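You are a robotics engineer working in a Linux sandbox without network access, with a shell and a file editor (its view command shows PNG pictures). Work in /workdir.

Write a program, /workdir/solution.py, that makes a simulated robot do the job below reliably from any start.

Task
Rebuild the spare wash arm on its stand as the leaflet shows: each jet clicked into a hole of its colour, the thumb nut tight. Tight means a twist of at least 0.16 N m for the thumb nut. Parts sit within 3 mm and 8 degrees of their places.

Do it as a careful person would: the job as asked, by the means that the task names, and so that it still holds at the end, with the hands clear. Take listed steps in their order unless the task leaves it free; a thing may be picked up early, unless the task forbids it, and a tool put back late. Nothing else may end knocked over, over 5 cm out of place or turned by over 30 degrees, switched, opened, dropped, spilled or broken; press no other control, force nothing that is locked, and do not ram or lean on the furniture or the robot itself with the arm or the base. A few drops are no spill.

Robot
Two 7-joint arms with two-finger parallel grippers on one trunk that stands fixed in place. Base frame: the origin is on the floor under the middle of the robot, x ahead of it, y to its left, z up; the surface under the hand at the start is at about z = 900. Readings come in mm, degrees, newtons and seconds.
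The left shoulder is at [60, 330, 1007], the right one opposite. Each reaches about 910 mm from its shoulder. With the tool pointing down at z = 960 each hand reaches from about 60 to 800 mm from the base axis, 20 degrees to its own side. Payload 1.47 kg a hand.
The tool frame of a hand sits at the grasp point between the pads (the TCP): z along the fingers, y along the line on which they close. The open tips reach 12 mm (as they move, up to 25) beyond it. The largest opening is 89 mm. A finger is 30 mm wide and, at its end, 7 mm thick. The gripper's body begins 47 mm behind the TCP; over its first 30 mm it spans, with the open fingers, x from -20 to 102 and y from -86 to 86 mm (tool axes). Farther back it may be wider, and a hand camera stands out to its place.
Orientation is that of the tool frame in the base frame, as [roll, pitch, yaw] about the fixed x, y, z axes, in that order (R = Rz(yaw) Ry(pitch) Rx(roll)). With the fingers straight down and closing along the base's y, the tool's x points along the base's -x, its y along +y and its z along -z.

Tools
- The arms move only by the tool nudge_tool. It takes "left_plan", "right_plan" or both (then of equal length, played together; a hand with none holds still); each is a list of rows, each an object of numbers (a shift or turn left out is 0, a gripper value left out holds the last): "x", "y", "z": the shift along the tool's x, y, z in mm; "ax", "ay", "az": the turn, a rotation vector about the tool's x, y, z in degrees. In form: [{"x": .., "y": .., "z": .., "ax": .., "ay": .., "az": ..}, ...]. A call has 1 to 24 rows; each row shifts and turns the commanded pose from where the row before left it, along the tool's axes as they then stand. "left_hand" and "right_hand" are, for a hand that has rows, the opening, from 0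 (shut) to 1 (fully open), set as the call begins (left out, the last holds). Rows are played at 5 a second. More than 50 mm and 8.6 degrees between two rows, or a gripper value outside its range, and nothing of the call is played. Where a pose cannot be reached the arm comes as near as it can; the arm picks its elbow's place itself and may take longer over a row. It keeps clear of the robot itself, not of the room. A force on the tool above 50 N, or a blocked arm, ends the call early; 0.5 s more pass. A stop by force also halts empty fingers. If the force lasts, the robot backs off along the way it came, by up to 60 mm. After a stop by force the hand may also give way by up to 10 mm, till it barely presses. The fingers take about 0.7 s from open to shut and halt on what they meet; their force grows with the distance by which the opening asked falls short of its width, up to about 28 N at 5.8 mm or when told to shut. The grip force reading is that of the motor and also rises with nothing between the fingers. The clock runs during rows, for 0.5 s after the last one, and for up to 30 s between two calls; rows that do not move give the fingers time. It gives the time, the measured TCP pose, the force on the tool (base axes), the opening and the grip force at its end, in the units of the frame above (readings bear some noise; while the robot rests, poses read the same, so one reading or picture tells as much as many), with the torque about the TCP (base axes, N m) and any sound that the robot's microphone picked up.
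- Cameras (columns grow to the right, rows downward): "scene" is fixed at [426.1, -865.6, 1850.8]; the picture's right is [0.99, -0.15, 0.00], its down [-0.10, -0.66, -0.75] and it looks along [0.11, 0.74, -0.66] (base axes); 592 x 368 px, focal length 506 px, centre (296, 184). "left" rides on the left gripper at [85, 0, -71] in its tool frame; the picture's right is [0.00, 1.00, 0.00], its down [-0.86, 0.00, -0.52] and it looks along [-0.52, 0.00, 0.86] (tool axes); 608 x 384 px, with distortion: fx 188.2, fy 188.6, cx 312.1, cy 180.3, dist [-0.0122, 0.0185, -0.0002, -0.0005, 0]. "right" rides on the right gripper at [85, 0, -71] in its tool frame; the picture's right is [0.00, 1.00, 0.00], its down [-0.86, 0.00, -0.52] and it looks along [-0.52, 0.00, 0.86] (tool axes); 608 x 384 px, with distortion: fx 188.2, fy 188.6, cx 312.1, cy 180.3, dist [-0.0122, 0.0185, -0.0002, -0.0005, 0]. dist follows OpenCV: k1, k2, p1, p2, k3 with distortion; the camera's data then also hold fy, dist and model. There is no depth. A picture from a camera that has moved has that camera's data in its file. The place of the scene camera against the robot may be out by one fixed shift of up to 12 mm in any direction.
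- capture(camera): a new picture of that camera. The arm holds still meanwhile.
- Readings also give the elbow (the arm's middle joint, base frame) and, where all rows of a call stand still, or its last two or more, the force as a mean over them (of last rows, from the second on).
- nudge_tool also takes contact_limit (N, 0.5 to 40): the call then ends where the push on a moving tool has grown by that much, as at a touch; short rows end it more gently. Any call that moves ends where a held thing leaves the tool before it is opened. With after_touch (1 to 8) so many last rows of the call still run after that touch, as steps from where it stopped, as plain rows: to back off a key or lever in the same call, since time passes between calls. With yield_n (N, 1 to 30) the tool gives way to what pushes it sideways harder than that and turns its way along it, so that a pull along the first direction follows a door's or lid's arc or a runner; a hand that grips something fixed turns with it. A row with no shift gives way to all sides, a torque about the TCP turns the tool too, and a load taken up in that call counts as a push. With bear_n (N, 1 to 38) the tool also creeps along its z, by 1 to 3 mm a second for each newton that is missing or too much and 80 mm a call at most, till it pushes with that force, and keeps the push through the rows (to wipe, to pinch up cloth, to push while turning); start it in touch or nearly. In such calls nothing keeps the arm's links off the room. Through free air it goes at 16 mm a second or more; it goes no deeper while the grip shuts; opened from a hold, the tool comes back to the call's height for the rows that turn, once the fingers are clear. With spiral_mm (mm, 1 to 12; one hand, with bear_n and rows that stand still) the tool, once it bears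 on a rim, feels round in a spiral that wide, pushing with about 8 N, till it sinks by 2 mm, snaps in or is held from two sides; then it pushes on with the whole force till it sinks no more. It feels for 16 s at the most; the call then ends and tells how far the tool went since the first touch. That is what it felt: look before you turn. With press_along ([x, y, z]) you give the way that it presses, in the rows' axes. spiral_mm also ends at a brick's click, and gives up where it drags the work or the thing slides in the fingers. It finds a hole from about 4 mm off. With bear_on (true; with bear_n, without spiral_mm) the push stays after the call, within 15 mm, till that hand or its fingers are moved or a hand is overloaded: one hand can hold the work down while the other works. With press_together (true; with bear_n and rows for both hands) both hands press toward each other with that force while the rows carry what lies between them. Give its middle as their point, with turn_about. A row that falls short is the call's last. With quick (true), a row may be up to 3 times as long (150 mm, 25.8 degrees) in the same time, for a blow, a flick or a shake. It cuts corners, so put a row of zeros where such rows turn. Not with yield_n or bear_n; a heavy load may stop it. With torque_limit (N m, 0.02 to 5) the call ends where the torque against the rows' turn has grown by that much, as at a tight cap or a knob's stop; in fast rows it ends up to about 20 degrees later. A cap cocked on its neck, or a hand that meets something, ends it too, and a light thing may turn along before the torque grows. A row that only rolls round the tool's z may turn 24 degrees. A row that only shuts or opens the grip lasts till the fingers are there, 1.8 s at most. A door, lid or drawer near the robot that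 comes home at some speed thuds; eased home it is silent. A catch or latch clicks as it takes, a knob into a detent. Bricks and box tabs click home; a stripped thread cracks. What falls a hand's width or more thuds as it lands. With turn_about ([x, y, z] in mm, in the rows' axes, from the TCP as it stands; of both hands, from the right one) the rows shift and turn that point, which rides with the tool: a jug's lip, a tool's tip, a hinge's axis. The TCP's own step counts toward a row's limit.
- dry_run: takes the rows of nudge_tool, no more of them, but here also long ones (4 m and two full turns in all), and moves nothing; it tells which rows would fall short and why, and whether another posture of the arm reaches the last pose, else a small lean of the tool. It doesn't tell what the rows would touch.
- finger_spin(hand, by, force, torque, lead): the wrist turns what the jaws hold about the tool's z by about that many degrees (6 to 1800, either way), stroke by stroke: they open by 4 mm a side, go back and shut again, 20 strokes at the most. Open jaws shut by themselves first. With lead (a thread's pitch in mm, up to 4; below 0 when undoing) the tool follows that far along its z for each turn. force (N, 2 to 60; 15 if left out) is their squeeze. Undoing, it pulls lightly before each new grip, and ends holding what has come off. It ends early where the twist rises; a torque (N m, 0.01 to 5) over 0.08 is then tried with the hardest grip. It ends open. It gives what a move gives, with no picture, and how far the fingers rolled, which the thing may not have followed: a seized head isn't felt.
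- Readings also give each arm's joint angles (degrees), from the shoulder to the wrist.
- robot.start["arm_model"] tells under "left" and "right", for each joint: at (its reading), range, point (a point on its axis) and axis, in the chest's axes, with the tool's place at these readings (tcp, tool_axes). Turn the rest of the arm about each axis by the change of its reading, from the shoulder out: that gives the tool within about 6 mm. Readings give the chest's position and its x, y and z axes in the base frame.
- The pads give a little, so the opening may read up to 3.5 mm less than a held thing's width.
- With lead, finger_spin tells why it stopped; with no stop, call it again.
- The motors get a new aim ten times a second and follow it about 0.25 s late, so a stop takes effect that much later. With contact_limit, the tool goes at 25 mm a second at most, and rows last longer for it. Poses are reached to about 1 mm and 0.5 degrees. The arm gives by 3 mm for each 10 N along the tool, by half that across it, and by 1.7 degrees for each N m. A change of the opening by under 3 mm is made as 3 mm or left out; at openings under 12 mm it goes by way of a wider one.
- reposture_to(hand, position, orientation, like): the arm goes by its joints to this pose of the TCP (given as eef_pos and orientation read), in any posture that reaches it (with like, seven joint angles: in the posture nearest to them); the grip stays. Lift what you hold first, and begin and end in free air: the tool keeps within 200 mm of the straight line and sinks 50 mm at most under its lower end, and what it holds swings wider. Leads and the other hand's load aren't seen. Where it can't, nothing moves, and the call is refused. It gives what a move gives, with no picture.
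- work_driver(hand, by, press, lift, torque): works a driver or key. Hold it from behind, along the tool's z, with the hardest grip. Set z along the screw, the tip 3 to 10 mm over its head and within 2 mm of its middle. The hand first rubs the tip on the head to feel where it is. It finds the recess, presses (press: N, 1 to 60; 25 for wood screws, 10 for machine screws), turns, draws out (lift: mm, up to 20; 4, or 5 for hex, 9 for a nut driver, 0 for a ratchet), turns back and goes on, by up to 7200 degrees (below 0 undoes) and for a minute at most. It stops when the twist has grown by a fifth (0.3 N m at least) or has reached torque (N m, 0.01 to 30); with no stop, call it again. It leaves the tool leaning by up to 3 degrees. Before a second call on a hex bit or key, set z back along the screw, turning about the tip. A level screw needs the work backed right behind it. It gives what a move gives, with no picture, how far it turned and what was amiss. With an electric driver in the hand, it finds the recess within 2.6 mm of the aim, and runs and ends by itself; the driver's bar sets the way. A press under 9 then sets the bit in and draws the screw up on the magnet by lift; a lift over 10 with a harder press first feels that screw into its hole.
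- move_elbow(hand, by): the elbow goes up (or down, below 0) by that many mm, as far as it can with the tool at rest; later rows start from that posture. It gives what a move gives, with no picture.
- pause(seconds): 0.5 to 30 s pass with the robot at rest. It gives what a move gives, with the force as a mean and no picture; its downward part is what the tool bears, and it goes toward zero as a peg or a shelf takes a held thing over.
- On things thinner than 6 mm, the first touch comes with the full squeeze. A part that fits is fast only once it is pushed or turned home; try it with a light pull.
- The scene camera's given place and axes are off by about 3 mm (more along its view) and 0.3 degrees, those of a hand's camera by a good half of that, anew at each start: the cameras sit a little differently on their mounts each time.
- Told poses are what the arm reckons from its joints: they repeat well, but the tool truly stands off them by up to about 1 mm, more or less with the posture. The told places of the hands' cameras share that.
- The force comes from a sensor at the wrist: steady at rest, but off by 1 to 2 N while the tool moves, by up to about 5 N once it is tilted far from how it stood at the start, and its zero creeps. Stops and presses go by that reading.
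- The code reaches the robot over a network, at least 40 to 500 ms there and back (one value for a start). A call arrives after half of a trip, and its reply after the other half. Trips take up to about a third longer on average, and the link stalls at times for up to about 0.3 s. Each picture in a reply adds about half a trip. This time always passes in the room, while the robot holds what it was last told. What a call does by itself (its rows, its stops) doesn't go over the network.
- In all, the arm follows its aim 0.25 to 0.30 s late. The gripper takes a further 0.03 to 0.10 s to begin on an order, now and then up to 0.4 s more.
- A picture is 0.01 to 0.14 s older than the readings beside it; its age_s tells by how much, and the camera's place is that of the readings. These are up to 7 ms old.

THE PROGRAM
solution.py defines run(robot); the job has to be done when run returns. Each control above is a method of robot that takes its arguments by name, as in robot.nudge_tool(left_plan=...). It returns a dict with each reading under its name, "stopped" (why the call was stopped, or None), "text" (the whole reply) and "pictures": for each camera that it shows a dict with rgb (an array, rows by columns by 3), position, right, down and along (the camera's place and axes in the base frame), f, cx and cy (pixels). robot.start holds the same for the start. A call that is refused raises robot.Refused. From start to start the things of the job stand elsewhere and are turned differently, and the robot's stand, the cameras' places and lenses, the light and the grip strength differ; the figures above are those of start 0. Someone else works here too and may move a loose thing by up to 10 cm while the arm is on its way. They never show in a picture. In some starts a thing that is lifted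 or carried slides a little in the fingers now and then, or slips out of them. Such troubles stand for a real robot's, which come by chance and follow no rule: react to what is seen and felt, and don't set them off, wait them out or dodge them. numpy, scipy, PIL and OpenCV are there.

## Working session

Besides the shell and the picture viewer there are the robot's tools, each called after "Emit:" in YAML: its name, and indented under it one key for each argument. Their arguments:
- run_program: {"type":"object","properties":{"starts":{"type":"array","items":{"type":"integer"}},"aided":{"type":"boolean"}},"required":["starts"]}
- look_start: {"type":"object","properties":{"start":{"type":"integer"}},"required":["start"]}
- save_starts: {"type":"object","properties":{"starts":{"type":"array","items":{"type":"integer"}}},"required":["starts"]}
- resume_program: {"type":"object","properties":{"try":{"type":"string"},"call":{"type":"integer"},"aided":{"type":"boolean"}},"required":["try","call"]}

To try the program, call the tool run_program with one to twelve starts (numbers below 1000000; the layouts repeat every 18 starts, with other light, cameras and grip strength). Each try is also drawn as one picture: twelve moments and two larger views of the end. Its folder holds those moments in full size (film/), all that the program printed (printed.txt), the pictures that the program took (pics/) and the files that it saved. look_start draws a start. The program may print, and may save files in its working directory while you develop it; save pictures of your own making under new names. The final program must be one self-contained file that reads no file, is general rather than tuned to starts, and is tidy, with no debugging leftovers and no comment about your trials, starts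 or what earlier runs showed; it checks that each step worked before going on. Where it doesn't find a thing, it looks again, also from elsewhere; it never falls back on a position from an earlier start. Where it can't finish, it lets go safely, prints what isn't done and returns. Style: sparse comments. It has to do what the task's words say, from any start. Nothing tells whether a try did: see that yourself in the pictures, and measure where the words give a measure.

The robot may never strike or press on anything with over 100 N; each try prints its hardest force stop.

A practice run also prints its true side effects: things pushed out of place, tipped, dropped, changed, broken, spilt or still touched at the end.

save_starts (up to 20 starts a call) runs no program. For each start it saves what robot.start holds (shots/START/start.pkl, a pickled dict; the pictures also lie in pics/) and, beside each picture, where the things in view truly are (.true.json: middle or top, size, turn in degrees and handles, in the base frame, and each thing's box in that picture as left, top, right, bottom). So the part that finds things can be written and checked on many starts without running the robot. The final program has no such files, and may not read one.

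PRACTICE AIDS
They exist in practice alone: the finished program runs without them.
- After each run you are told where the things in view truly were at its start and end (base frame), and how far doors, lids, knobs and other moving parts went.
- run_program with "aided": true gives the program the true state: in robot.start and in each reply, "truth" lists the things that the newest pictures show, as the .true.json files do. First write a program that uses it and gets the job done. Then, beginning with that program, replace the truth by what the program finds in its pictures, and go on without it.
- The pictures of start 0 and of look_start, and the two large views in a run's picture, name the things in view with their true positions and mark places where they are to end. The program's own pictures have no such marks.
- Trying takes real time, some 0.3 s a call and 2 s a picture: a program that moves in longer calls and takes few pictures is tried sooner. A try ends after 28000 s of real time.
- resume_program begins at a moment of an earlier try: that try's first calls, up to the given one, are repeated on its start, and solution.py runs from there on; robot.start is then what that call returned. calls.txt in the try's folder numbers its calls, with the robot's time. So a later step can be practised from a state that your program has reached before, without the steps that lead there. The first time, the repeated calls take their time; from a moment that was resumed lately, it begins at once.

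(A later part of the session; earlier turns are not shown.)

Emit:
run_program:
  starts: [0,1,2,3,4,5,6,7,8]
  aided: true

```text
start 0: the program ran to its end; ended at 1170 s after 784 calls; force stops 0; side effects: none; picture: runs/042_start0/film.png
truly, at the start (base frame, mm): spindle stand middle [640.0, 106.0, 959.0], turned -87.0 degrees; bearing ring middle [589.0, 250.0, 906.0], turned 27.0 degrees; spare wash arm middle [495.0, 82.0, 913.0], turned -87.0 degrees; hub bush middle [675.0, 350.0, 920.0], turned -90.0 degrees; rinse rose middle [675.0, 428.0, 911.0], turned -90.0 degrees; thumb nut middle [585.0, 430.0, 913.0], turned -90.0 degrees; spray jet middle [607.0, -246.0, 920.0], turned -91.0 degrees; spray jet middle [585.0, -89.0, 909.0], turned -143.0 degrees; spray jet middle [593.0, -124.0, 909.0], turned 97.0 degrees; spray jet middle [652.0, -247.0, 920.0], turned -91.0 degrees; spray jet middle [699.0, -192.0, 920.0], turned -91.0 degrees; spray jet middle [562.0, -245.0, 920.0], turned -91.0 degrees; spray jet middle [697.0, -248.0, 920.0], turned -91.0 degrees; spray jet middle [642.0, -136.0, 909.0], turned -28.0 degrees; jet tray middle [631.0, -218.0, 910.0], turned -91.0 degrees
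truly, at the end (base frame, mm): spindle stand middle [691.0, 43.0, 959.0], turned -86.0 degrees; bearing ring middle [692.0, 44.0, 946.0], turned 10.0 degrees; spare wash arm middle [691.0, 44.0, 965.0], turned -79.0 degrees; hub bush middle [692.0, 44.0, 974.0], turned -120.0 degrees; rinse rose middle [691.0, 44.0, 997.0], turned -163.0 degrees; thumb nut middle [691.0, 44.0, 1014.0], turned -123.0 degrees; spray jet middle [681.0, 98.0, 975.0], turned -94.0 degrees; spray jet middle [709.0, -49.0, 975.0], turned 160.0 degrees; spray jet middle [716.0, -89.0, 975.0], turned 132.0 degrees; spray jet middle [659.0, 216.0, 975.0], turned -97.0 degrees; spray jet middle [674.0, 137.0, 975.0], turned -93.0 degrees; spray jet middle [701.0, -10.0, 975.0], turned -97.0 degrees; spray jet middle [666.0, 177.0, 975.0], turned -52.0 degrees; spray jet middle [723.0, -128.0, 975.0], turned -43.0 degrees; hub parts tray middle [630.0, 390.0, 911.0], turned -90.0 degrees
#52 t106 SHOVED [638.9 106.9 899.4] [700.3 37.7 899.4] [[691.0 43.0 959.0]]
#784 t1170 END

start 1: the program ran to its end; ended at 1169 s after 783 calls; force stops 0; side effects: none; picture: runs/042_start1/film.png
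truly, at the start (base frame, mm): spindle stand middle [589.0, 97.0, 959.0], turned -85.0 degrees; bearing ring middle [561.0, 301.0, 906.0], turned -168.0 degrees; spare wash arm middle [449.0, 135.0, 913.0], turned -97.0 degrees; hub bush middle [621.0, 406.0, 920.0], turned -91.0 degrees; rinse rose middle [622.0, 484.0, 911.0], turned -91.0 degrees; thumb nut middle [532.0, 487.0, 913.0], turned -91.0 degrees; spray jet middle [562.0, -199.0, 920.0], turned -87.0 degrees; spray jet middle [604.0, -141.0, 920.0], turned -87.0 degrees; spray jet middle [563.0, -35.0, 909.0], turned -165.0 degrees; spray jet middle [607.0, -197.0, 920.0], turned -87.0 degrees; spray jet middle [649.0, -138.0, 920.0], turned -87.0 degrees; spray jet middle [517.0, -202.0, 920.0], turned -87.0 degrees; spray jet middle [652.0, -194.0, 920.0], turned -87.0 degrees; spray jet middle [486.0, -91.0, 912.0], turned 32.0 degrees; jet tray middle [583.0, -170.0, 910.0], turned -87.0 degrees; hub parts tray middle [577.0, 447.0, 911.0], turned -91.0 degrees
truly, at the end (base frame, mm): spindle stand middle [656.0, 143.0, 959.0], turned -78.0 degrees; bearing ring middle [657.0, 143.0, 946.0], turned 177.0 degrees; spare wash arm middle [656.0, 143.0, 965.0], turned -82.0 degrees; hub bush middle [657.0, 143.0, 974.0], turned -116.0 degrees; rinse rose middle [656.0, 143.0, 997.0], turned -155.0 degrees; thumb nut middle [656.0, 143.0, 1014.0], turned -118.0 degrees; spray jet middle [663.0, 88.0, 975.0], turned -97.0 degrees; spray jet middle [648.0, 197.0, 975.0], turned -105.0 degrees; spray jet middle [674.0, 9.0, 975.0], turned -96.0 degrees; spray jet middle [632.0, 316.0, 975.0], turned -112.0 degrees; spray jet middle [643.0, 237.0, 975.0], turned -94.0 degrees; spray jet middle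 [669.0, 48.0, 975.0], turned -95.0 degrees; spray jet middle [638.0, 276.0, 975.0], turned -66.0 degrees; spray jet middle [679.0, -31.0, 975.0], turned -5.0 degrees; hub parts tray middle [577.0, 447.0, 911.0], turned -91.0 degrees
#52 t106 SHOVED [588.1 98. 899.8] [662.9 151.2 899.8] [[656.0 143.0 959.0]]
#783 t1169 END

start 2: the program ran to its end; ended at 1455 s after 825 calls; force stops 0; side effects: none; picture: runs/042_start2/film.png
truly, at the start (base frame, mm): spindle stand middle [605.0, -42.0, 959.0], turned -97.0 degrees; bearing ring middle [582.0, 91.0, 906.0], turned 179.0 degrees; spare wash arm middle [482.0, 35.0, 913.0], turned -89.0 degrees; hub bush middle [675.0, 200.0, 920.0], turned -90.0 degrees; rinse rose middle [675.0, 278.0, 911.0], turned -90.0 degrees; thumb nut middle [585.0, 280.0, 913.0], turned -90.0 degrees; spray jet middle [608.0, -398.0, 920.0], turned -90.0 degrees; spray jet middle [510.0, -326.0, 909.0], turned 55.0 degrees; spray jet middle [567.0, -253.0, 909.0], turned 73.0 degrees; spray jet middle [653.0, -398.0, 920.0], turned -90.0 degrees; spray jet middle [698.0, -342.0, 920.0], turned -90.0 degrees; spray jet middle [563.0, -398.0, 920.0], turned -90.0 degrees; spray jet middle [698.0, -398.0, 920.0], turned -90.0 degrees; spray jet middle [655.0, -227.0, 909.0], turned 166.0 degrees; hub parts tray middle [630.0, 240.0, 911.0], turned -90.0 degrees
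truly, at the end (base frame, mm): spindle stand middle [631.0, -107.0, 959.0], turned -98.0 degrees; bearing ring middle [632.0, -106.0, 946.0], turned 157.0 degrees; spare wash arm middle [631.0, -106.0, 965.0], turned -106.0 degrees; hub bush middle [631.0, -106.0, 974.0], turned -159.0 degrees; rinse rose middle [631.0, -106.0, 997.0], turned -123.0 degrees; thumb nut middle [631.0, -106.0, 1014.0], turned -115.0 degrees; spray jet middle [646.0, -53.0, 975.0], turned -105.0 degrees; spray jet middle [606.0, -197.0, 975.0], turned -161.0 degrees; spray jet middle [595.0, -236.0, 975.0], turned 177.0 degrees; spray jet middle [678.0, 63.0, 975.0], turned -106.0 degrees; spray jet middle [657.0, -14.0, 975.0], turned -125.0 degrees; spray jet middle [617.0, -159.0, 975.0], turned -92.0 degrees; spray jet middle [668.0, 24.0, 975.0], turned -105.0 degrees; spray jet middle [584.0, -275.0, 975.0], turned 10.0 degrees; jet tray middle [630.0, -370.0, 910.0], turned -90.0 degrees; sixth-size steel pan middle [570.0, 760.0, 920.0], turned 90.0 degrees
truly, parts that move: label drawer slides from 0 (shut) to 240 (open) mm: 0 at the start, 0 to 0 on the way, 0 at the end
#52 t119 SHOVED [605.5 -39.9 900.1] [ 636.3 -115.4 900.1] [[630.0 -106.0 959.0]]
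#701 t1255 LOST red [ 661.5 -228.1 909. ]
#825 t1455 END

start 3: the program ran to its end; ended at 1345 s after 769 calls; force stops 0; side effects: none; picture: runs/042_start3/film.png
truly, at the start (base frame, mm): spindle stand middle [642.0, -30.0, 959.0], turned -93.0 degrees; bearing ring middle [613.0, 234.0, 910.0], turned -2.0 degrees; spare wash arm middle [484.0, -33.0, 913.0], turned -84.0 degrees; hub bush middle [678.0, 256.0, 920.0], turned -79.0 degrees; rinse rose middle [664.0, 333.0, 911.0], turned -79.0 degrees; thumb nut middle [575.0, 318.0, 913.0], turned -79.0 degrees; spray jet middle [608.0, -348.0, 920.0], turned -90.0 degrees; spray jet middle [660.0, -261.0, 916.0], turned -96.0 degrees; spray jet middle [630.0, -204.0, 909.0], turned -74.0 degrees; spray jet middle [653.0, -348.0, 920.0], turned -90.0 degrees; spray jet middle [698.0, -292.0, 920.0], turned -90.0 degrees; spray jet middle [563.0, -348.0, 920.0], turned -90.0 degrees; spray jet middle [698.0, -348.0, 920.0], turned -90.0 degrees; spray jet middle [509.0, -328.0, 909.0], turned -171.0 degrees; jet tray middle [630.0, -320.0, 910.0], turned -90.0 degrees; label drawer middle [351.0, -100.0, 771.0], slid to 0.0 (shut 0.0, open 240.0)
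truly, at the end (base frame, mm): spindle stand middle [644.0, 35.0, 959.0], turned -98.0 degrees; bearing ring middle [645.0, 36.0, 946.0], turned 23.0 degrees; spare wash arm middle [645.0, 36.0, 965.0], turned -72.0 degrees; hub bush middle [645.0, 36.0, 974.0], turned -102.0 degrees; rinse rose middle [645.0, 36.0, 997.0], turned -61.0 degrees; thumb nut middle [645.0, 36.0, 1014.0], turned -104.0 degrees; spray jet middle [628.0, 88.0, 975.0], turned -69.0 degrees; spray jet middle [675.0, -54.0, 975.0], turned 123.0 degrees; spray jet middle [687.0, -92.0, 975.0], turned -114.0 degrees; spray jet middle [591.0, 202.0, 975.0], turned -72.0 degrees; spray jet middle [616.0, 126.0, 975.0], turned -70.0 degrees; spray jet middle [603.0, 164.0, 975.0], turned -71.0 degrees; spray jet middle [700.0, -130.0, 975.0], turned -95.0 degrees; jet tray middle [630.0, -320.0, 910.0], turned -90.0 degrees; hub parts tray middle [627.0, 287.0, 911.0], turned -79.0 degrees
truly, parts that move: label drawer slides from 0 (shut) to 240 (open) mm: 0 at the start, 0 to 0 on the way, 0 at the end
#52 t117 SHOVED [640.8 -29.4 899.8] [647.6 48.7 899.8] [[644.0 36.0 959.0]]
#769 t1344 END

start 4: the program ran to its end; ended at 1337 s after 820 calls; force stops 0; side effects: none; picture: runs/042_start4/film.png
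truly, at the start (base frame, mm): spindle stand middle [587.0, -13.0, 959.0], turned -87.0 degrees; bearing ring middle [535.0, 180.0, 906.0], turned -108.0 degrees; spare wash arm middle [425.0, 51.0, 913.0], turned -90.0 degrees; hub bush middle [626.0, 315.0, 920.0], turned -82.0 degrees; rinse rose middle [616.0, 392.0, 911.0], turned -82.0 degrees; thumb nut middle [527.0, 382.0, 913.0], turned -82.0 degrees; spray jet middle [581.0, -296.0, 921.0], turned -88.0 degrees; spray jet middle [642.0, -173.0, 909.0], turned 30.0 degrees; spray jet middle [486.0, -229.0, 912.0], turned -165.0 degrees; spray jet middle [626.0, -295.0, 921.0], turned -88.0 degrees; spray jet middle [669.0, -237.0, 921.0], turned -88.0 degrees; spray jet middle [536.0, -297.0, 921.0], turned -88.0 degrees; spray jet middle [671.0, -293.0, 921.0], turned -88.0 degrees; spray jet middle [531.0, -161.0, 909.0], turned -144.0 degrees; jet tray middle [602.0, -267.0, 910.0], turned -88.0 degrees; hub parts tray middle [576.0, 348.0, 911.0], turned -82.0 degrees
truly, at the end (base frame, mm): spindle stand middle [554.0, 61.0, 959.0], turned -88.0 degrees; bearing ring middle [555.0, 61.0, 946.0], turned -120.0 degrees; spare wash arm middle [555.0, 61.0, 965.0], turned -70.0 degrees; hub bush middle [555.0, 61.0, 974.0], turned -112.0 degrees; rinse rose middle [555.0, 61.0, 997.0], turned -83.0 degrees; thumb nut middle [554.0, 62.0, 1014.0], turned -113.0 degrees; spray jet middle [536.0, 113.0, 975.0], turned -65.0 degrees; spray jet middle [587.0, -28.0, 975.0], turned 33.0 degrees; spray jet middle [601.0, -66.0, 975.0], turned -158.0 degrees; spray jet middle [495.0, 226.0, 975.0], turned -68.0 degrees; spray jet middle [523.0, 150.0, 975.0], turned -81.0 degrees; spray jet middle [574.0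, 9.0, 975.0], turned -71.0 degrees; spray jet middle [509.0, 188.0, 975.0], turned -67.0 degrees; spray jet middle [615.0, -103.0, 975.0], turned -98.0 degrees; hub parts tray middle [576.0, 348.0, 911.0], turned -82.0 degrees; jet tray middle [602.0, -267.0, 910.0], turned -88.0 degrees
#52 t115 SHOVED [585.1 -11.3 900.1] [550.7 71.8 900.1] [[554.0 61.0 959.0]]
#820 t1336 END

start 5: the program ran to its end; ended at 1579 s after 833 calls; force stops 0; side effects: none; picture: runs/042_start5/film.png
truly, at the start (base frame, mm): spindle stand middle [592.0, 32.0, 959.0], turned -100.0 degrees; bearing ring middle [541.0, 180.0, 906.0], turned -31.0 degrees; spare wash arm middle [425.0, 26.0, 913.0], turned -97.0 degrees; hub bush middle [648.0, 295.0, 920.0], turned -90.0 degrees; rinse rose middle [648.0, 373.0, 911.0], turned -90.0 degrees; thumb nut middle [558.0, 376.0, 913.0], turned -90.0 degrees; spray jet middle [543.0, -298.0, 921.0], turned -89.0 degrees; spray jet middle [494.0, -212.0, 915.0], turned -103.0 degrees; spray jet middle [587.0, -210.0, 915.0], turned 94.0 degrees; spray jet middle [588.0, -297.0, 921.0], turned -89.0 degrees; spray jet middle [632.0, -240.0, 921.0], turned -89.0 degrees; spray jet middle [498.0, -299.0, 921.0], turned -89.0 degrees; spray jet middle [633.0, -296.0, 921.0], turned -89.0 degrees; spray jet middle [603.0, -161.0, 909.0], turned 62.0 degrees; jet tray middle [565.0, -269.0, 910.0], turned -89.0 degrees; hub parts tray middle [603.0, 335.0, 911.0], turned -90.0 degrees
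truly, at the end (base frame, mm): spindle stand middle [628.0, -33.0, 959.0], turned -109.0 degrees; spare wash arm middle [628.0, -32.0, 965.0], turned -61.0 degrees; rinse rose middle [628.0, -33.0, 997.0], turned -166.0 degrees; thumb nut middle [628.0, -32.0, 1014.0], turned 175.0 degrees; spray jet middle [675.0, -115.0, 975.0], turned -109.0 degrees; spray jet middle [695.0, -149.0, 975.0], turned -30.0 degrees; spray jet middle [542.0, 120.0, 975.0], turned -60.0 degrees; spray jet middle [581.0, 51.0, 975.0], turned -74.0 degrees; spray jet middle [601.0, 16.0, 975.0], turned -57.0 degrees; spray jet middle [562.0, 86.0, 975.0], turned -60.0 degrees; spray jet middle [714.0, -184.0, 975.0], turned -105.0 degrees; jet tray middle [564.0, -270.0, 910.0], turned -89.0 degrees; hub parts tray middle [603.0, 335.0, 911.0], turned -90.0 degrees
#52 t125 SHOVED [591.  34.2 899.9] [630.2 -43.4 899.9] [[627.0 -32.0 959.0]]
#833 t1579 END

start 6: the program ran to its end; ended at 1246 s after 753 calls; force stops 0; side effects: none; picture: runs/042_start6/film.png
truly, at the start (base frame, mm): spindle stand middle [639.0, 51.0, 959.0], turned -94.0 degrees; bearing ring middle [578.0, 186.0, 906.0], turned 46.0 degrees; spare wash arm middle [486.0, 41.0, 913.0], turned -96.0 degrees; hub bush middle [666.0, 313.0, 920.0], turned -85.0 degrees; rinse rose middle [659.0, 390.0, 911.0], turned -85.0 degrees; thumb nut middle [569.0, 384.0, 913.0], turned -85.0 degrees; spray jet middle [605.0, -305.0, 920.0], turned -91.0 degrees; spray jet middle [567.0, -170.0, 909.0], turned 103.0 degrees; spray jet middle [673.0, -140.0, 909.0], turned 163.0 degrees; spray jet middle [650.0, -306.0, 920.0], turned -91.0 degrees; spray jet middle [696.0, -250.0, 920.0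], turned -91.0 degrees; spray jet middle [560.0, -304.0, 920.0], turned -91.0 degrees; spray jet middle [695.0, -306.0, 920.0], turned -91.0 degrees; spray jet middle [638.0, -150.0, 909.0], turned 162.0 degrees; jet tray middle [628.0, -277.0, 910.0], turned -91.0 degrees; label drawer middle [351.0, -50.0, 771.0], slid to 0.0 (shut 0.0, open 240.0)
truly, at the end (base frame, mm): spindle stand middle [699.0, 14.0, 959.0], turned -110.0 degrees; spare wash arm middle [700.0, 15.0, 965.0], turned -58.0 degrees; hub bush middle [700.0, 14.0, 974.0], turned -108.0 degrees; rinse rose middle [700.0, 15.0, 997.0], turned -146.0 degrees; thumb nut middle [699.0, 15.0, 1014.0], turned -115.0 degrees; spray jet middle [671.0, 62.0, 975.0], turned -58.0 degrees; spray jet middle [750.0, -66.0, 975.0], turned -114.0 degrees; spray jet middle [771.0, -100.0, 975.0], turned -131.0 degrees; spray jet middle [607.0, 164.0, 975.0], turned -60.0 degrees; spray jet middle [650.0, 96.0, 975.0], turned -57.0 degrees; spray jet middle [729.0, -32.0, 975.0], turned -60.0 degrees; spray jet middle [629.0, 130.0, 975.0], turned -59.0 degrees; spray jet middle [792.0, -134.0, 975.0], turned -135.0 degrees; hub parts tray middle [618.0, 348.0, 911.0], turned -85.0 degrees; jet tray middle [628.0, -277.0, 910.0], turned -91.0 degrees
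truly, parts that move: label drawer slides from 0 (shut) to 240 (open) mm: 0 at the start, 0 to 0 on the way, 0 at the end
#53 t113 SHOVED [638.4 51.4 899.7] [658.7 -42.6 899.7] [[660.0 -29.0 959.0]]
#753 t1246 END

start 7: the program ran to its end; ended at 1348 s after 842 calls; force stops 0; side effects: none; picture: runs/042_start7/film.png
truly, at the start (base frame, mm): spindle stand middle [585.0, 36.0, 959.0], turned -94.0 degrees; bearing ring middle [561.0, 161.0, 906.0], turned -97.0 degrees; spare wash arm middle [452.0, 33.0, 913.0], turned -90.0 degrees; hub bush middle [607.0, 304.0, 920.0], turned -95.0 degrees; rinse rose middle [615.0, 382.0, 911.0], turned -95.0 degrees; thumb nut middle [525.0, 392.0, 913.0], turned -95.0 degrees; spray jet middle [557.0, -296.0, 920.0], turned -96.0 degrees; spray jet middle [579.0, -205.0, 917.0], turned -73.0 degrees; spray jet middle [596.0, -181.0, 909.0], turned -104.0 degrees; spray jet middle [602.0, -300.0, 920.0], turned -96.0 degrees; spray jet middle [652.0, -249.0, 920.0], turned -96.0 degrees; spray jet middle [512.0, -291.0, 920.0], turned -96.0 degrees; spray jet middle [646.0, -305.0, 920.0], turned -96.0 degrees; spray jet middle [471.0, -242.0, 912.0], turned 147.0 degrees; hub parts tray middle [566.0, 348.0, 911.0], turned -95.0 degrees
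truly, at the end (base frame, mm): spindle stand middle [656.0, -1.0, 959.0], turned -93.0 degrees; bearing ring middle [656.0, -1.0, 946.0], turned -105.0 degrees; spare wash arm middle [656.0, -1.0, 965.0], turned -75.0 degrees; hub bush middle [657.0, -1.0, 974.0], turned -121.0 degrees; rinse rose middle [656.0, -1.0, 997.0], turned -143.0 degrees; thumb nut middle [656.0, -1.0, 1014.0], turned -132.0 degrees; spray jet middle [671.0, -54.0, 975.0], turned -83.0 degrees; spray jet middle [632.0, 91.0, 975.0], turned 146.0 degrees; spray jet middle [692.0, -131.0, 975.0], turned -105.0 degrees; spray jet middle [611.0, 168.0, 975.0], turned -81.0 degrees; spray jet middle [642.0, 52.0, 975.0], turned -94.0 degrees; spray jet middle [681.0, -92.0, 975.0], turned -83.0 degrees; spray jet middle [621.0, 130.0, 975.0], turned -120.0 degrees; spray jet middle [702.0, -170.0, 975.0], turned 120.0 degrees; hub parts tray middle [566.0, 348.0, 911.0], turned -95.0 degrees; jet tray middle [582.0, -271.0, 910.0], turned -96.0 degrees
truly, parts that move: label drawer slides from 0 (shut) to 240 (open) mm: 0 at the start, 0 to 0 on the way, 0 at the end
#51 t104 SHOVED [584.2 37.3 899.9] [667.6 -2.5 899.9] [[655.0 -1.0 959.0]]
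#433 t756 LOST blue [ 579.9 -211.4 916.8]
#842 t1348 END

start 8: the program ran to its end; ended at 1341 s after 854 calls; force stops 0; side effects: none; picture: runs/042_start8/film.png
truly, at the start (base frame, mm): spindle stand middle [591.0, 23.0, 959.0], turned -93.0 degrees; bearing ring middle [569.0, 166.0, 906.0], turned -145.0 degrees; spare wash arm middle [440.0, 16.0, 913.0], turned -90.0 degrees; hub bush middle [655.0, 285.0, 920.0], turned -87.0 degrees; rinse rose middle [651.0, 363.0, 911.0], turned -87.0 degrees; thumb nut middle [561.0, 360.0, 913.0], turned -87.0 degrees; spray jet middle [558.0, -298.0, 920.0], turned -90.0 degrees; spray jet middle [614.0, -166.0, 909.0], turned -92.0 degrees; spray jet middle [485.0, -129.0, 909.0], turned 128.0 degrees; spray jet middle [603.0, -298.0, 920.0], turned -90.0 degrees; spray jet middle [648.0, -242.0, 920.0], turned -90.0 degrees; spray jet middle [513.0, -298.0, 920.0], turned -90.0 degrees; spray jet middle [648.0, -298.0, 920.0], turned -90.0 degrees; spray jet middle [559.0, -179.0, 909.0], turned 113.0 degrees; jet tray middle [580.0, -270.0, 910.0], turned -90.0 degrees; hub parts tray middle [608.0, 323.0, 911.0], turned -87.0 degrees
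truly, at the end (base frame, mm): spindle stand middle [577.0, -56.0, 959.0], turned -97.0 degrees; bearing ring middle [578.0, -56.0, 946.0], turned -162.0 degrees; spare wash arm middle [578.0, -55.0, 965.0], turned -59.0 degrees; rinse rose middle [578.0, -56.0, 997.0], turned -179.0 degrees; thumb nut middle [577.0, -55.0, 1014.0], turned 143.0 degrees; spray jet middle [549.0, -8.0, 975.0], turned -57.0 degrees; spray jet middle [627.0, -137.0, 975.0], turned -157.0 degrees; spray jet middle [647.0, -171.0, 975.0], turned 143.0 degrees; spray jet middle [668.0, -205.0, 975.0], turned -59.0 degrees; spray jet middle [529.0, 26.0, 975.0], turned -74.0 degrees; spray jet middle [606.0, -102.0, 975.0], turned -63.0 degrees; spray jet middle [508.0, 61.0, 975.0], turned -61.0 degrees; spray jet middle [487.0, 95.0, 975.0], turned 160.0 degrees; hub parts tray middle [609.0, 322.0, 911.0], turned -87.0 degrees; jet tray middle [580.0, -270.0, 910.0], turned -90.0 degrees
#52 t102 SHOVED [590.9 23.6 900.2] [574.8 -65. 900.2] [[576.0 -55.0 959.0]]
#383 t684 SLIPPED
#712 t1150 LOST red [ 561.9 -185.3 908.8]
#764 t1214 LOST red [ 561.6 -184.7 908.8]
#854 t1341 END
```

```bash
cd /workdir; sed -n 1,40p runs/042_start6/log.txt | cut -c2-130 | grep -v "err hub\|err thumb\|err rinse"; echo ----; grep -B12 -A3 "SLIPPED" runs/042_start8/log.txt | cut -c2-170; echo ---; for s in 8 2 7; do grep -B6 "LOST" runs/042_start$s/log.txt | cut -c2-170; echo; done
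```

```text
29 t55 fix right 899.5 [ 0.9 -0.6 -1.7 0.  0.1 0.1]
42 t82 fix left 899.7 [ 2.7 0.4 5.1 -0.2 0.1 0.2]
42 t82 jets [bR bL bR bR yL yR rL rR]
42 t82    err bearing ring [-0.5 -0.1]
45 t94 stays 0.76
45 t94    err stand [-0.6 0.4]
53 t113 SHOVED [638.4 51.4 899.7] [658.7 -42.6 899.7] [[660.0 -29.0 959.0]]
81 t161 fix right 899.7 [ 1.4 -0.8 -1.5 -0.  0.1 -0. ]
94 t189 fix left 899.9 [ 2.5 0.4 5. -0.2 0.2 0.3]
94 t189 jets [bR bL bR bR yL yR rL rR]
94 t189    err bearing ring [-0.8 0.1]
97 t200 stays -0.03
106 t211 stays 0.8
106 t211    err stand [-1.2 0.9]
106 t211 plan bearing ring -15.57 20.0 -26.3
109 t215    err bearing ring [-0. -0.1]
121 t231 stays 0.45
121 t231 in hand bearing ring [0.3 0.2 0. ]
121 t231    err bearing ring [ 0.6 -0.7] dz 0.2 tilt 0
129 t240 lowered bearing ring True 103.4 [ 0.9 -0.1 0.1]
134 t247 spindle [ 2.4 -1.1 -0.6] [-0.7 0.3 0.2]
139 t254 spindle [ 0. -1.1 -0.3] [1.1 2.5 0.3]
142 t257 lowered bearing ring True 103.7 [-0.1 -0.5 -0.8]
143 t262    > nudge_tool stopped in row 3 (left hand): it sank and bears again, or is held from two sides; the commanded pose is 
143 t262 spiral 41.81 [ 1.8 0.1 41.8]
145 t264 lowered bearing ring False 50.4 [-0.6 -0.4 0. ]
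150 t270 spindle [ 0.3 -0.7 -0.3] [ 0.  0.1 -0.2]
154 t275 spindle [-0.8 -1.2 0.8] [ 0.1 0. -0.2]
158 t280 plan wash arm -96.37 30.0 -60.0
161 t284    err spare wash [ 0.1 -0.8]
170 t296 stays 0.62
170 t296 in hand wash arm [0.3 0.1 0. ]
170 t296    err spare wash [-0. -0.8] dz 0.92 tilt 0
175 t305 lowered wash arm True 52.0 [ 0.3 -0.6 -2.4]
----
337 t607 jets [bR bR bL bR yL yR rL rR]
337 t607 unwind right [ 493.1 -238.3 1094. ] [ 68.2 -40.7 -39.8 131.9 -47.1 59.3 47. ]
339 t613 unwound [ 15.3 -29.6  1.1 124.  0.2 70.4  1.1]
345 t618    err jet [-0.1 0.2 -0.2] tilt 90 90
349 t626 bar 6.6 [-0.1 0.4 0. ] 120.36 -0.28
359 t649 bar 6.04 [-0.4 -0.5 0. ] 70.14 0.16
367 t662    err jet [ 0.2 0.1 -0.2] tilt 90 90
367 t662 grasp blue [ 614.4 -160.  908.8] 18 yaw 87.9 lean 60.0 150.0 [-8.8 -0. 19.4]
371 t668 over jet 0.94 [0.3 0.4 0. ]
371 t668    err jet [ 0.5 0.5 -0.2] tilt 90 90
379 t677 took False [-0.  0.2 -0.2] 18.0 [-0.1 0.  3.3]
383 t684    > nudge_tool stopped in row 2 (right hand): the held thing left the tool; the commanded pose is now the measured one []
383 t684 SLIPPED
386 t688 bar 6.22 [-0.1 -0.1 0. ] 70.34 0.0
392 t695 jets [bR bR bR bL yL yR rL rR]
398 t702    err jet [ 0.6 0.3 -0.2] tilt 90 90
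---
698 t1128 bar 5.53 [0. 0.1 0. ] 118.58 -0.12
705 t1138    err jet [ 0.1 -0.1 -0.2] tilt 90 90
705 t1138 grasp red [ 561.4 -184.6 908.8] 18 yaw -66.91 lean -15.0 75.0 [10.  0. 17.8]
708 t1144 over jet 0.93 [ 0.5 -0.7 0. ]
708 t1144    err jet [ 0.5 -0.8 -0.2] tilt 90 90
710 t1147 took True [ 0.1 -0.6 3.8] 28.1 [0. 0.3 0.9]
712 t1150 LOST red [ 561.9 -185.3 908.8]
-
748 t1194 sits -175 0.96 [-1. 2. 0.]
754 t1200    err jet [ 0.1 0. -0.2] tilt 90 90
754 t1200 grasp red [ 561.4 -184.5 908.8] 18 yaw 113.06 lean 30.0 -60.0 [-12.5 -0.  17.8]
757 t1205 over jet 0.95 [ 0.1 -0.2 0. ]
757 t1205    err jet [ 0.3 -0.2 -0.2] tilt 90 90
762 t1211 took True [ 0.3 -0.2 5.7] 27.5 [-0.1 0.2 0.6]
764 t1214 LOST red [ 561.6 -184.7 908.8]

673 t1200 unwound [ 15.2 -29.6  1.3 124.  0.2 70.5  1.4]
676 t1205 bar 5.67 [ 0.1 -0.2 0. ] 121.14 0.24
690 t1233 bar 5.51 [0.1 0. 0. ] 75.06 0.0
698 t1250    err jet [0.6 0.3 0. ] tilt 90 90
698 t1250 grasp red [ 661.5 -228.1 909. ] 18 yaw -13.84 lean -5.0 85.0 [-5.  0. 20.2]
701 t1255 over jet 0.0 [-0.5 0.2 0. ]
701 t1255 LOST red [ 661.5 -228.1 909. ]

411 t721 took False [ 0.2 -0.1 0.3] 18.1 [-0.2 -0.3 -0.3]
422 t739    err jet [-0.4 -1. -0.1] tilt 91 93
422 t739 grasp blue [ 580.1 -211.8 916.8] 18 yaw -75.78 lean -15.99 75.0 [12.5 -0. 19.4]
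425 t746 over jet 0.92 [-0.2 0.4 0. ]
425 t746    err jet [-0.4 -0.5 -0.1] tilt 91 93
431 t753 took True [ 0.5 -0.6 7.7] 28.1 [ 0.1 -0.3 -0.2]
433 t756 LOST blue [ 579.9 -211.4 916.8]
```

Emit:
run_program:
  starts: [9,10,11,12,13,14,15,16,17]
  aided: true

```text
start 9: the program ran to its end; ended at 389 s after 240 calls; force stops 0; side effects: none; picture: runs/043_start9/film.png
truly, at the start (base frame, mm): spindle stand middle [647.0, 41.0, 959.0], turned -90.0 degrees; bearing ring middle [618.0, 190.0, 906.0], turned -152.0 degrees; spare wash arm middle [526.0, 168.0, 913.0], turned -90.0 degrees; hub bush middle [744.0, 295.0, 920.0], turned -95.0 degrees; rinse rose middle [751.0, 373.0, 911.0], turned -95.0 degrees; thumb nut middle [661.0, 382.0, 913.0], turned -95.0 degrees; spray jet middle [658.0, -298.0, 921.0], turned -90.0 degrees; spray jet middle [703.0, -242.0, 921.0], turned -90.0 degrees; spray jet middle [586.0, -187.0, 909.0], turned -62.0 degrees; spray jet middle [703.0, -298.0, 921.0], turned -90.0 degrees; spray jet middle [748.0, -242.0, 921.0], turned -90.0 degrees; spray jet middle [613.0, -298.0, 921.0], turned -90.0 degrees; spray jet middle [748.0, -298.0, 921.0], turned -90.0 degrees; spray jet middle [643.0, -188.0, 909.0], turned -32.0 degrees; label drawer middle [401.0, -50.0, 771.0], slid to 0.0 (shut 0.0, open 240.0)
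truly, at the end (base frame, mm): spindle stand middle [723.0, -109.0, 959.0], turned -92.0 degrees; bearing ring middle [723.0, -107.0, 946.0], turned -90.0 degrees; spare wash arm middle [526.0, 168.0, 913.0], turned -90.0 degrees; hub bush middle [744.0, 295.0, 920.0], turned -95.0 degrees; rinse rose middle [751.0, 373.0, 911.0], turned -95.0 degrees; thumb nut middle [661.0, 382.0, 913.0], turned -95.0 degrees; spray jet middle [658.0, -298.0, 921.0], turned -90.0 degrees; spray jet middle [703.0, -242.0, 921.0], turned -90.0 degrees; spray jet middle [586.0, -187.0, 909.0], turned -62.0 degrees; spray jet middle [703.0, -298.0, 921.0], turned -90.0 degrees; spray jet middle [748.0, -242.0, 921.0], turned -90.0 degrees; spray jet middle [613.0, -298.0, 921.0], turned -90.0 degrees; spray jet middle [748.0, -298.0, 921.0], turned -90.0 degrees; spray jet middle [643.0, -188.0, 909.0], turned -32.0 degrees
truly, parts that move: label drawer slides from 0 (shut) to 240 (open) mm: 0 at the start, 0 to 0 on the way, 0 at the end
#51 t104 SHOVED [646.3 41.9 900.2] [687.5 -30.1 900.2] [[682.0 -19.0 959.0]]
#115 t212 AGAIN bearing ring
#178 t289 AGAIN wash arm
#189 t306 AGAIN wash arm
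#200 t324 AGAIN wash arm
#211 t342 AGAIN wash arm
#222 t359 AGAIN wash arm
#233 t376 AGAIN wash arm
Stopped, as the wash arm cannot be brought onto the spindle. Not done: wash arm, hub bush, rinse rose, thumb nut, red jet, yellow jet, blue jet, blue jet, blue jet, blue jet, yellow jet, red jet.
#240 t389 END

start 10: the program ran to its end; ended at 1192 s after 783 calls; force stops 0; side effects: none; picture: runs/043_start10/film.png
truly, at the start (base frame, mm): spindle stand middle [640.0, 80.0, 959.0], turned -90.0 degrees; bearing ring middle [624.0, 258.0, 906.0], turned 101.0 degrees; spare wash arm middle [478.0, 92.0, 913.0], turned -85.0 degrees; hub bush middle [659.0, 357.0, 920.0], turned -89.0 degrees; rinse rose middle [658.0, 435.0, 911.0], turned -89.0 degrees; thumb nut middle [568.0, 435.0, 913.0], turned -89.0 degrees; spray jet middle [619.0, -255.0, 920.0], turned -87.0 degrees; spray jet middle [627.0, -135.0, 909.0], turned 12.0 degrees; spray jet middle [574.0, -144.0, 909.0], turned 128.0 degrees; spray jet middle [664.0, -253.0, 920.0], turned -87.0 degrees; spray jet middle [706.0, -195.0, 920.0], turned -87.0 degrees; spray jet middle [574.0, -257.0, 920.0], turned -87.0 degrees; spray jet middle [709.0, -251.0, 920.0], turned -87.0 degrees; spray jet middle [519.0, -156.0, 909.0], turned -165.0 degrees; label drawer middle [351.0, 0.0, 771.0], slid to 0.0 (shut 0.0, open 240.0); jet tray middle [640.0, -226.0, 910.0], turned -87.0 degrees
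truly, at the end (base frame, mm): spindle stand middle [710.0, 31.0, 959.0], turned -88.0 degrees; bearing ring middle [710.0, 32.0, 946.0], turned 81.0 degrees; spare wash arm middle [710.0, 32.0, 965.0], turned -82.0 degrees; hub bush middle [710.0, 32.0, 974.0], turned -116.0 degrees; rinse rose middle [710.0, 32.0, 997.0], turned -163.0 degrees; thumb nut middle [710.0, 32.0, 1014.0], turned 176.0 degrees; spray jet middle [702.0, 86.0, 975.0], turned -93.0 degrees; spray jet middle [724.0, -62.0, 975.0], turned 141.0 degrees; spray jet middle [729.0, -102.0, 975.0], turned 160.0 degrees; spray jet middle [685.0, 205.0, 975.0], turned -81.0 degrees; spray jet middle [697.0, 126.0, 975.0], turned -79.0 degrees; spray jet middle [718.0, -22.0, 975.0], turned -97.0 degrees; spray jet middle [691.0, 166.0, 975.0], turned -95.0 degrees; spray jet middle [735.0, -141.0, 975.0], turned -50.0 degrees; hub parts tray middle [613.0, 396.0, 911.0], turned -89.0 degrees
truly, parts that move: label drawer slides from 0 (shut) to 240 (open) mm: 0 at the start, 0 to 0 on the way, 0 at the end
#53 t106 SHOVED [638.6 81.8 899.8] [717.1 24.5 899.8] [[709.0 32.0 959.0]]
#783 t1192 END

start 11: the program ran to its end; ended at 1355 s after 793 calls; force stops 0; side effects: none; picture: runs/043_start11/film.png
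truly, at the start (base frame, mm): spindle stand middle [569.0, 2.0, 959.0], turned -176.0 degrees; bearing ring middle [541.0, 186.0, 906.0], turned 47.0 degrees; spare wash arm middle [433.0, 150.0, 913.0], turned -93.0 degrees; hub bush middle [648.0, 316.0, 920.0], turned -79.0 degrees; rinse rose middle [633.0, 392.0, 911.0], turned -79.0 degrees; thumb nut middle [545.0, 377.0, 913.0], turned -79.0 degrees; spray jet middle [555.0, -298.0, 920.0], turned -92.0 degrees; spray jet middle [602.0, -244.0, 920.0], turned -92.0 degrees; spray jet middle [467.0, -247.0, 914.0], turned 173.0 degrees; spray jet middle [600.0, -300.0, 920.0], turned -92.0 degrees; spray jet middle [647.0, -245.0, 920.0], turned -92.0 degrees; spray jet middle [510.0, -296.0, 920.0], turned -92.0 degrees; spray jet middle [645.0, -301.0, 920.0], turned -92.0 degrees; spray jet middle [492.0, -127.0, 909.0], turned -163.0 degrees; jet tray middle [579.0, -271.0, 910.0], turned -92.0 degrees
truly, at the end (base frame, mm): spindle stand middle [633.0, -47.0, 959.0], turned -177.0 degrees; spare wash arm middle [634.0, -47.0, 965.0], turned -61.0 degrees; rinse rose middle [634.0, -47.0, 997.0], turned -67.0 degrees; thumb nut middle [633.0, -47.0, 1014.0], turned -107.0 degrees; spray jet middle [661.0, -95.0, 975.0], turned -65.0 degrees; spray jet middle [607.0, 1.0, 975.0], turned -76.0 degrees; spray jet middle [700.0, -165.0, 975.0], turned -121.0 degrees; spray jet middle [548.0, 105.0, 974.0], turned -64.0 degrees; spray jet middle [587.0, 35.0, 975.0], turned -76.0 degrees; spray jet middle [681.0, -130.0, 975.0], turned -78.0 degrees; spray jet middle [567.0, 70.0, 974.0], turned -60.0 degrees; spray jet middle [720.0, -200.0, 975.0], turned -107.0 degrees; hub parts tray middle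 [596.0, 346.0, 911.0], turned -79.0 degrees; jet tray middle [579.0, -271.0, 910.0], turned -92.0 degrees
#52 t118 SHOVED [567.8  1.3 900.3] [643.9 -53.8 900.3] [[632.0 -47.0 959.0]]
#793 t1355 END

start 12: the program ran to its end; ended at 1209 s after 765 calls; force stops 0; side effects: none; picture: runs/043_start12/film.png
truly, at the start (base frame, mm): spindle stand middle [587.0, 55.0, 959.0], turned 75.0 degrees; bearing ring middle [596.0, 198.0, 906.0], turned -104.0 degrees; spare wash arm middle [436.0, 21.0, 913.0], turned 86.0 degrees; hub bush middle [640.0, 304.0, 920.0], turned -93.0 degrees; rinse rose middle [644.0, 382.0, 911.0], turned -93.0 degrees; thumb nut middle [554.0, 388.0, 913.0], turned -93.0 degrees; spray jet middle [552.0, -299.0, 921.0], turned -87.0 degrees; spray jet middle [609.0, -126.0, 909.0], turned -128.0 degrees; spray jet middle [557.0, -131.0, 909.0], turned 98.0 degrees; spray jet middle [597.0, -297.0, 921.0], turned -87.0 degrees; spray jet middle [640.0, -239.0, 921.0], turned -87.0 degrees; spray jet middle [507.0, -301.0, 921.0], turned -87.0 degrees; spray jet middle [642.0, -295.0, 921.0], turned -87.0 degrees; spray jet middle [599.0, -184.0, 909.0], turned 56.0 degrees; jet tray middle [573.0, -270.0, 910.0], turned -87.0 degrees
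truly, at the end (base frame, mm): spindle stand middle [656.0, 42.0, 959.0], turned 76.0 degrees; bearing ring middle [656.0, 41.0, 946.0], turned -121.0 degrees; spare wash arm middle [656.0, 42.0, 965.0], turned 108.0 degrees; hub bush middle [656.0, 41.0, 974.0], turned -124.0 degrees; rinse rose middle [656.0, 41.0, 997.0], turned -156.0 degrees; thumb nut middle [656.0, 41.0, 1014.0], turned -121.0 degrees; spray jet middle [673.0, -11.0, 975.0], turned -72.0 degrees; spray jet middle [686.0, -49.0, 975.0], turned -179.0 degrees; spray jet middle [699.0, -87.0, 975.0], turned -110.0 degrees; spray jet middle [601.0, 208.0, 975.0], turned -69.0 degrees; spray jet middle [626.0, 132.0, 975.0], turned -83.0 degrees; spray jet middle [639.0, 94.0, 975.0], turned -54.0 degrees; spray jet middle [614.0, 170.0, 975.0], turned -60.0 degrees; spray jet middle [711.0, -125.0, 975.0], turned 149.0 degrees; hub parts tray middle [597.0, 346.0, 911.0], turned -93.0 degrees; jet tray middle [573.0, -270.0, 910.0], turned -87.0 degrees
#52 t108 SHOVED [585.3 53.7 900.1] [666.8 41.6 900.1] [[655.0 42.0 959.0]]
#765 t1209 END

start 13: the program ran to its end; ended at 1409 s after 837 calls; force stops 0; side effects: none; picture: runs/043_start13/film.png
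truly, at the start (base frame, mm): spindle stand middle [635.0, 24.0, 959.0], turned -86.0 degrees; bearing ring middle [595.0, 171.0, 906.0], turned -44.0 degrees; spare wash arm middle [476.0, 36.0, 913.0], turned -103.0 degrees; hub bush middle [679.0, 314.0, 920.0], turned -85.0 degrees; rinse rose middle [673.0, 392.0, 911.0], turned -85.0 degrees; thumb nut middle [583.0, 386.0, 913.0], turned -85.0 degrees; spray jet middle [608.0, -298.0, 921.0], turned -90.0 degrees; spray jet middle [646.0, -185.0, 909.0], turned 167.0 degrees; spray jet middle [671.0, -146.0, 909.0], turned -146.0 degrees; spray jet middle [653.0, -298.0, 921.0], turned -90.0 degrees; spray jet middle [698.0, -242.0, 921.0], turned -90.0 degrees; spray jet middle [563.0, -298.0, 921.0], turned -90.0 degrees; spray jet middle [698.0, -298.0, 921.0], turned -90.0 degrees; spray jet middle [607.0, -137.0, 909.0], turned -164.0 degrees; jet tray middle [630.0, -270.0, 910.0], turned -90.0 degrees
truly, at the end (base frame, mm): spindle stand middle [692.0, 82.0, 959.0], turned -83.0 degrees; bearing ring middle [692.0, 82.0, 946.0], turned -51.0 degrees; spare wash arm middle [692.0, 83.0, 965.0], turned -69.0 degrees; hub bush middle [692.0, 83.0, 974.0], turned -108.0 degrees; rinse rose middle [692.0, 82.0, 997.0], turned -162.0 degrees; thumb nut middle [692.0, 83.0, 1014.0], turned -111.0 degrees; spray jet middle [673.0, 134.0, 975.0], turned -68.0 degrees; spray jet middle [726.0, -6.0, 975.0], turned -175.0 degrees; spray jet middle [740.0, -43.0, 975.0], turned -114.0 degrees; spray jet middle [630.0, 247.0, 975.0], turned -86.0 degrees; spray jet middle [659.0, 172.0, 975.0], turned -83.0 degrees; spray jet middle [712.0, 31.0, 975.0], turned -71.0 degrees; spray jet middle [644.0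, 209.0, 975.0], turned -68.0 degrees; spray jet middle [754.0, -81.0, 975.0], turned -129.0 degrees; hub parts tray middle [631.0, 350.0, 911.0], turned -85.0 degrees; jet tray middle [630.0, -270.0, 910.0], turned -90.0 degrees
#52 t117 SHOVED [633.9 25.6 900.2] [696.9 87.9 900.2] [[691.0 82.0 959.0]]
#837 t1409 END

start 14: the program ran to its end; ended at 1090 s after 698 calls; force stops 0; side effects: none; picture: runs/043_start14/film.png
truly, at the start (base frame, mm): spindle stand middle [592.0, 21.0, 959.0], turned -81.0 degrees; bearing ring middle [538.0, 300.0, 910.0], turned -95.0 degrees; spare wash arm middle [428.0, 75.0, 913.0], turned -93.0 degrees; hub bush middle [628.0, 292.0, 920.0], turned -95.0 degrees; rinse rose middle [634.0, 370.0, 911.0], turned -95.0 degrees; thumb nut middle [545.0, 379.0, 913.0], turned -95.0 degrees; spray jet middle [558.0, -298.0, 920.0], turned -90.0 degrees; spray jet middle [617.0, -151.0, 909.0], turned -59.0 degrees; spray jet middle [468.0, -219.0, 909.0], turned -32.0 degrees; spray jet middle [603.0, -298.0, 920.0], turned -90.0 degrees; spray jet middle [648.0, -242.0, 920.0], turned -90.0 degrees; spray jet middle [513.0, -298.0, 920.0], turned -90.0 degrees; spray jet middle [648.0, -298.0, 920.0], turned -90.0 degrees; spray jet middle [522.0, -183.0, 909.0], turned -166.0 degrees; jet tray middle [580.0, -270.0, 910.0], turned -90.0 degrees; hub parts tray middle [586.0, 336.0, 911.0], turned -95.0 degrees
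truly, at the end (base frame, mm): spindle stand middle [586.0, 86.0, 959.0], turned -86.0 degrees; bearing ring middle [587.0, 87.0, 946.0], turned -118.0 degrees; spare wash arm middle [587.0, 86.0, 965.0], turned -62.0 degrees; hub bush middle [586.0, 86.0, 974.0], turned -118.0 degrees; rinse rose middle [586.0, 86.0, 997.0], turned -156.0 degrees; thumb nut middle [586.0, 87.0, 1014.0], turned -121.0 degrees; spray jet middle [612.0, 38.0, 975.0], turned -65.0 degrees; spray jet middle [631.0, 2.0, 975.0], turned -123.0 degrees; spray jet middle [649.0, -33.0, 975.0], turned -96.0 degrees; spray jet middle [505.0, 241.0, 975.0], turned -63.0 degrees; spray jet middle [561.0, 135.0, 975.0], turned -75.0 degrees; spray jet middle [543.0, 171.0, 975.0], turned -12.0 degrees; spray jet middle [524.0, 206.0, 975.0], turned -65.0 degrees; spray jet middle [668.0, -69.0, 975.0], turned -93.0 degrees; hub parts tray middle [586.0, 336.0, 911.0], turned -95.0 degrees; jet tray middle [580.0, -270.0, 910.0], turned -90.0 degrees
truly, parts that move: label drawer slides from 0 (shut) to 240 (open) mm: 0 at the start, 0 to 0 on the way, 0 at the end
#52 t108 SHOVED [590.7 20.9 899.9] [588.5 96.5 899.9] [[586.0 86.0 959.0]]
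#698 t1090 END

start 15: the program ran to its end; ended at 1441 s after 790 calls; force stops 0; side effects: none; picture: runs/043_start15/film.png
truly, at the start (base frame, mm): spindle stand middle [640.0, 119.0, 959.0], turned -3.0 degrees; bearing ring middle [605.0, 353.0, 910.0], turned -94.0 degrees; spare wash arm middle [474.0, 135.0, 913.0], turned -90.0 degrees; hub bush middle [695.0, 347.0, 920.0], turned -94.0 degrees; rinse rose middle [700.0, 425.0, 911.0], turned -94.0 degrees; thumb nut middle [610.0, 433.0, 913.0], turned -94.0 degrees; spray jet middle [608.0, -248.0, 920.0], turned -90.0 degrees; spray jet middle [616.0, -124.0, 909.0], turned -4.0 degrees; spray jet middle [572.0, -91.0, 909.0], turned 77.0 degrees; spray jet middle [653.0, -248.0, 920.0], turned -90.0 degrees; spray jet middle [698.0, -192.0, 920.0], turned -90.0 degrees; spray jet middle [563.0, -248.0, 920.0], turned -90.0 degrees; spray jet middle [698.0, -248.0, 920.0], turned -90.0 degrees; spray jet middle [523.0, -187.0, 909.0], turned -89.0 degrees; jet tray middle [630.0, -220.0, 910.0], turned -90.0 degrees
truly, at the end (base frame, mm): spindle stand middle [705.0, 146.0, 959.0], turned 1.0 degrees; spare wash arm middle [705.0, 145.0, 965.0], turned -61.0 degrees; rinse rose middle [705.0, 146.0, 997.0], turned -148.0 degrees; thumb nut middle [704.0, 146.0, 1014.0], turned -118.0 degrees; spray jet middle [678.0, 194.0, 976.0], turned -60.0 degrees; spray jet middle [751.0, 62.0, 976.0], turned -121.0 degrees; spray jet middle [511.0, -12.0, 909.0], turned -173.0 degrees; spray jet middle [653.0, -248.0, 921.0], turned -90.0 degrees; spray jet middle [658.0, 228.0, 976.0], turned -75.0 degrees; spray jet middle [732.0, 98.0, 976.0], turned -90.0 degrees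; spray jet middle [698.0, -248.0, 921.0], turned -90.0 degrees; spray jet middle [523.0, -187.0, 909.0], turned -89.0 degrees; hub parts tray middle [652.0, 390.0, 911.0], turned -94.0 degrees
#52 t124 SHOVED [637.1 118.8 899.9] [713.4 156.7 899.9] [[705.0 147.0 959.0]]
Stopped, as a blue jet does not go in. Not done: red jet, yellow jet, blue jet, blue jet, blue jet, blue jet, yellow jet, red jet.
#790 t1441 END

start 16: the program ran to its end; ended at 1403 s after 905 calls; force stops 0; side effects: none; picture: runs/043_start16/film.png
truly, at the start (base frame, mm): spindle stand middle [594.0, 50.0, 959.0], turned -35.0 degrees; bearing ring middle [531.0, 338.0, 910.0], turned 155.0 degrees; spare wash arm middle [517.0, 224.0, 913.0], turned -10.0 degrees; hub bush middle [617.0, 363.0, 920.0], turned -86.0 degrees; rinse rose middle [611.0, 440.0, 911.0], turned -86.0 degrees; thumb nut middle [521.0, 436.0, 913.0], turned -86.0 degrees; spray jet middle [608.0, -248.0, 920.0], turned -90.0 degrees; spray jet middle [521.0, -135.0, 909.0], turned -59.0 degrees; spray jet middle [640.0, -80.0, 909.0], turned -33.0 degrees; spray jet middle [653.0, -248.0, 920.0], turned -90.0 degrees; spray jet middle [698.0, -192.0, 920.0], turned -90.0 degrees; spray jet middle [563.0, -248.0, 920.0], turned -90.0 degrees; spray jet middle [698.0, -248.0, 920.0], turned -90.0 degrees; spray jet middle [598.0, -123.0, 909.0], turned 71.0 degrees; jet tray middle [630.0, -220.0, 910.0], turned -90.0 degrees; label drawer middle [351.0, 0.0, 771.0], slid to 0.0 (shut 0.0, open 240.0)
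truly, at the end (base frame, mm): spindle stand middle [526.0, 7.0, 959.0], turned -28.0 degrees; bearing ring middle [526.0, 8.0, 946.0], turned -149.0 degrees; spare wash arm middle [526.0, 8.0, 965.0], turned -108.0 degrees; hub bush middle [526.0, 8.0, 974.0], turned -168.0 degrees; rinse rose middle [525.0, 8.0, 997.0], turned -161.0 degrees; thumb nut middle [525.0, 8.0, 1014.0], turned 61.0 degrees; spray jet middle [543.0, 60.0, 975.0], turned -122.0 degrees; spray jet middle [496.0, -82.0, 975.0], turned 138.0 degrees; spray jet middle [483.0, -120.0, 975.0], turned -98.0 degrees; spray jet middle [470.0, -158.0, 975.0], turned -125.0 degrees; spray jet middle [556.0, 98.0, 975.0], turned -93.0 degrees; spray jet middle [508.0, -44.0, 975.0], turned -125.0 degrees; spray jet middle [568.0, 136.0, 975.0], turned -79.0 degrees; spray jet middle [581.0, 174.0, 975.0], turned 176.0 degrees; hub parts tray middle [569.0, 399.0, 911.0], turned -86.0 degrees
truly, parts that move: label drawer slides from 0 (shut) to 240 (open) mm: 0 at the start, 0 to 0 on the way, 0 at the end
#52 t112 SHOVED [591.7 49.3 900. ] [514.8 -0.7 900. ] [[526.0 7.0 959.0]]
#519 t848 LOST yellow [635.6 -76.1 908.6]
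#905 t1403 END

start 17: the program ran to its end; ended at 1224 s after 765 calls; force stops 0; side effects: none; picture: runs/043_start17/film.png
truly, at the start (base frame, mm): spindle stand middle [590.0, 30.0, 959.0], turned -90.0 degrees; bearing ring middle [562.0, 156.0, 906.0], turned -58.0 degrees; spare wash arm middle [450.0, 32.0, 913.0], turned -85.0 degrees; hub bush middle [666.0, 273.0, 920.0], turned -98.0 degrees; rinse rose middle [678.0, 350.0, 911.0], turned -98.0 degrees; thumb nut middle [589.0, 365.0, 913.0], turned -98.0 degrees; spray jet middle [558.0, -298.0, 921.0], turned -90.0 degrees; spray jet middle [530.0, -149.0, 909.0], turned -170.0 degrees; spray jet middle [570.0, -175.0, 909.0], turned -86.0 degrees; spray jet middle [603.0, -298.0, 921.0], turned -90.0 degrees; spray jet middle [648.0, -242.0, 921.0], turned -90.0 degrees; spray jet middle [513.0, -298.0, 921.0], turned -90.0 degrees; spray jet middle [648.0, -298.0, 921.0], turned -90.0 degrees; spray jet middle [489.0, -190.0, 909.0], turned 47.0 degrees; jet tray middle [580.0, -270.0, 910.0], turned -90.0 degrees
truly, at the end (base frame, mm): spindle stand middle [626.0, -32.0, 959.0], turned -99.0 degrees; bearing ring middle [627.0, -31.0, 946.0], turned -73.0 degrees; spare wash arm middle [627.0, -32.0, 965.0], turned -73.0 degrees; hub bush middle [627.0, -31.0, 974.0], turned -126.0 degrees; rinse rose middle [626.0, -32.0, 997.0], turned -165.0 degrees; thumb nut middle [626.0, -31.0, 1014.0], turned -129.0 degrees; spray jet middle [611.0, 21.0, 975.0], turned -70.0 degrees; spray jet middle [655.0, -123.0, 975.0], turned -105.0 degrees; spray jet middle [666.0, -161.0, 975.0], turned -86.0 degrees; spray jet middle [576.0, 135.0, 975.0], turned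 -73.0 degrees; spray jet middle [600.0, 59.0, 975.0], turned -87.0 degrees; spray jet middle [643.0, -85.0, 975.0], turned -75.0 degrees; spray jet middle [588.0, 97.0, 975.0], turned -72.0 degrees; spray jet middle [678.0, -199.0, 975.0], turned -118.0 degrees; jet tray middle [580.0, -270.0, 910.0], turned -90.0 degrees; hub parts tray middle [628.0, 319.0, 911.0], turned -98.0 degrees
#52 t108 SHOVED [588.5 32.6 900. ] [626.4 -42.6 900. ] [[626.0 -32.0 959.0]]
#765 t1224 END
```

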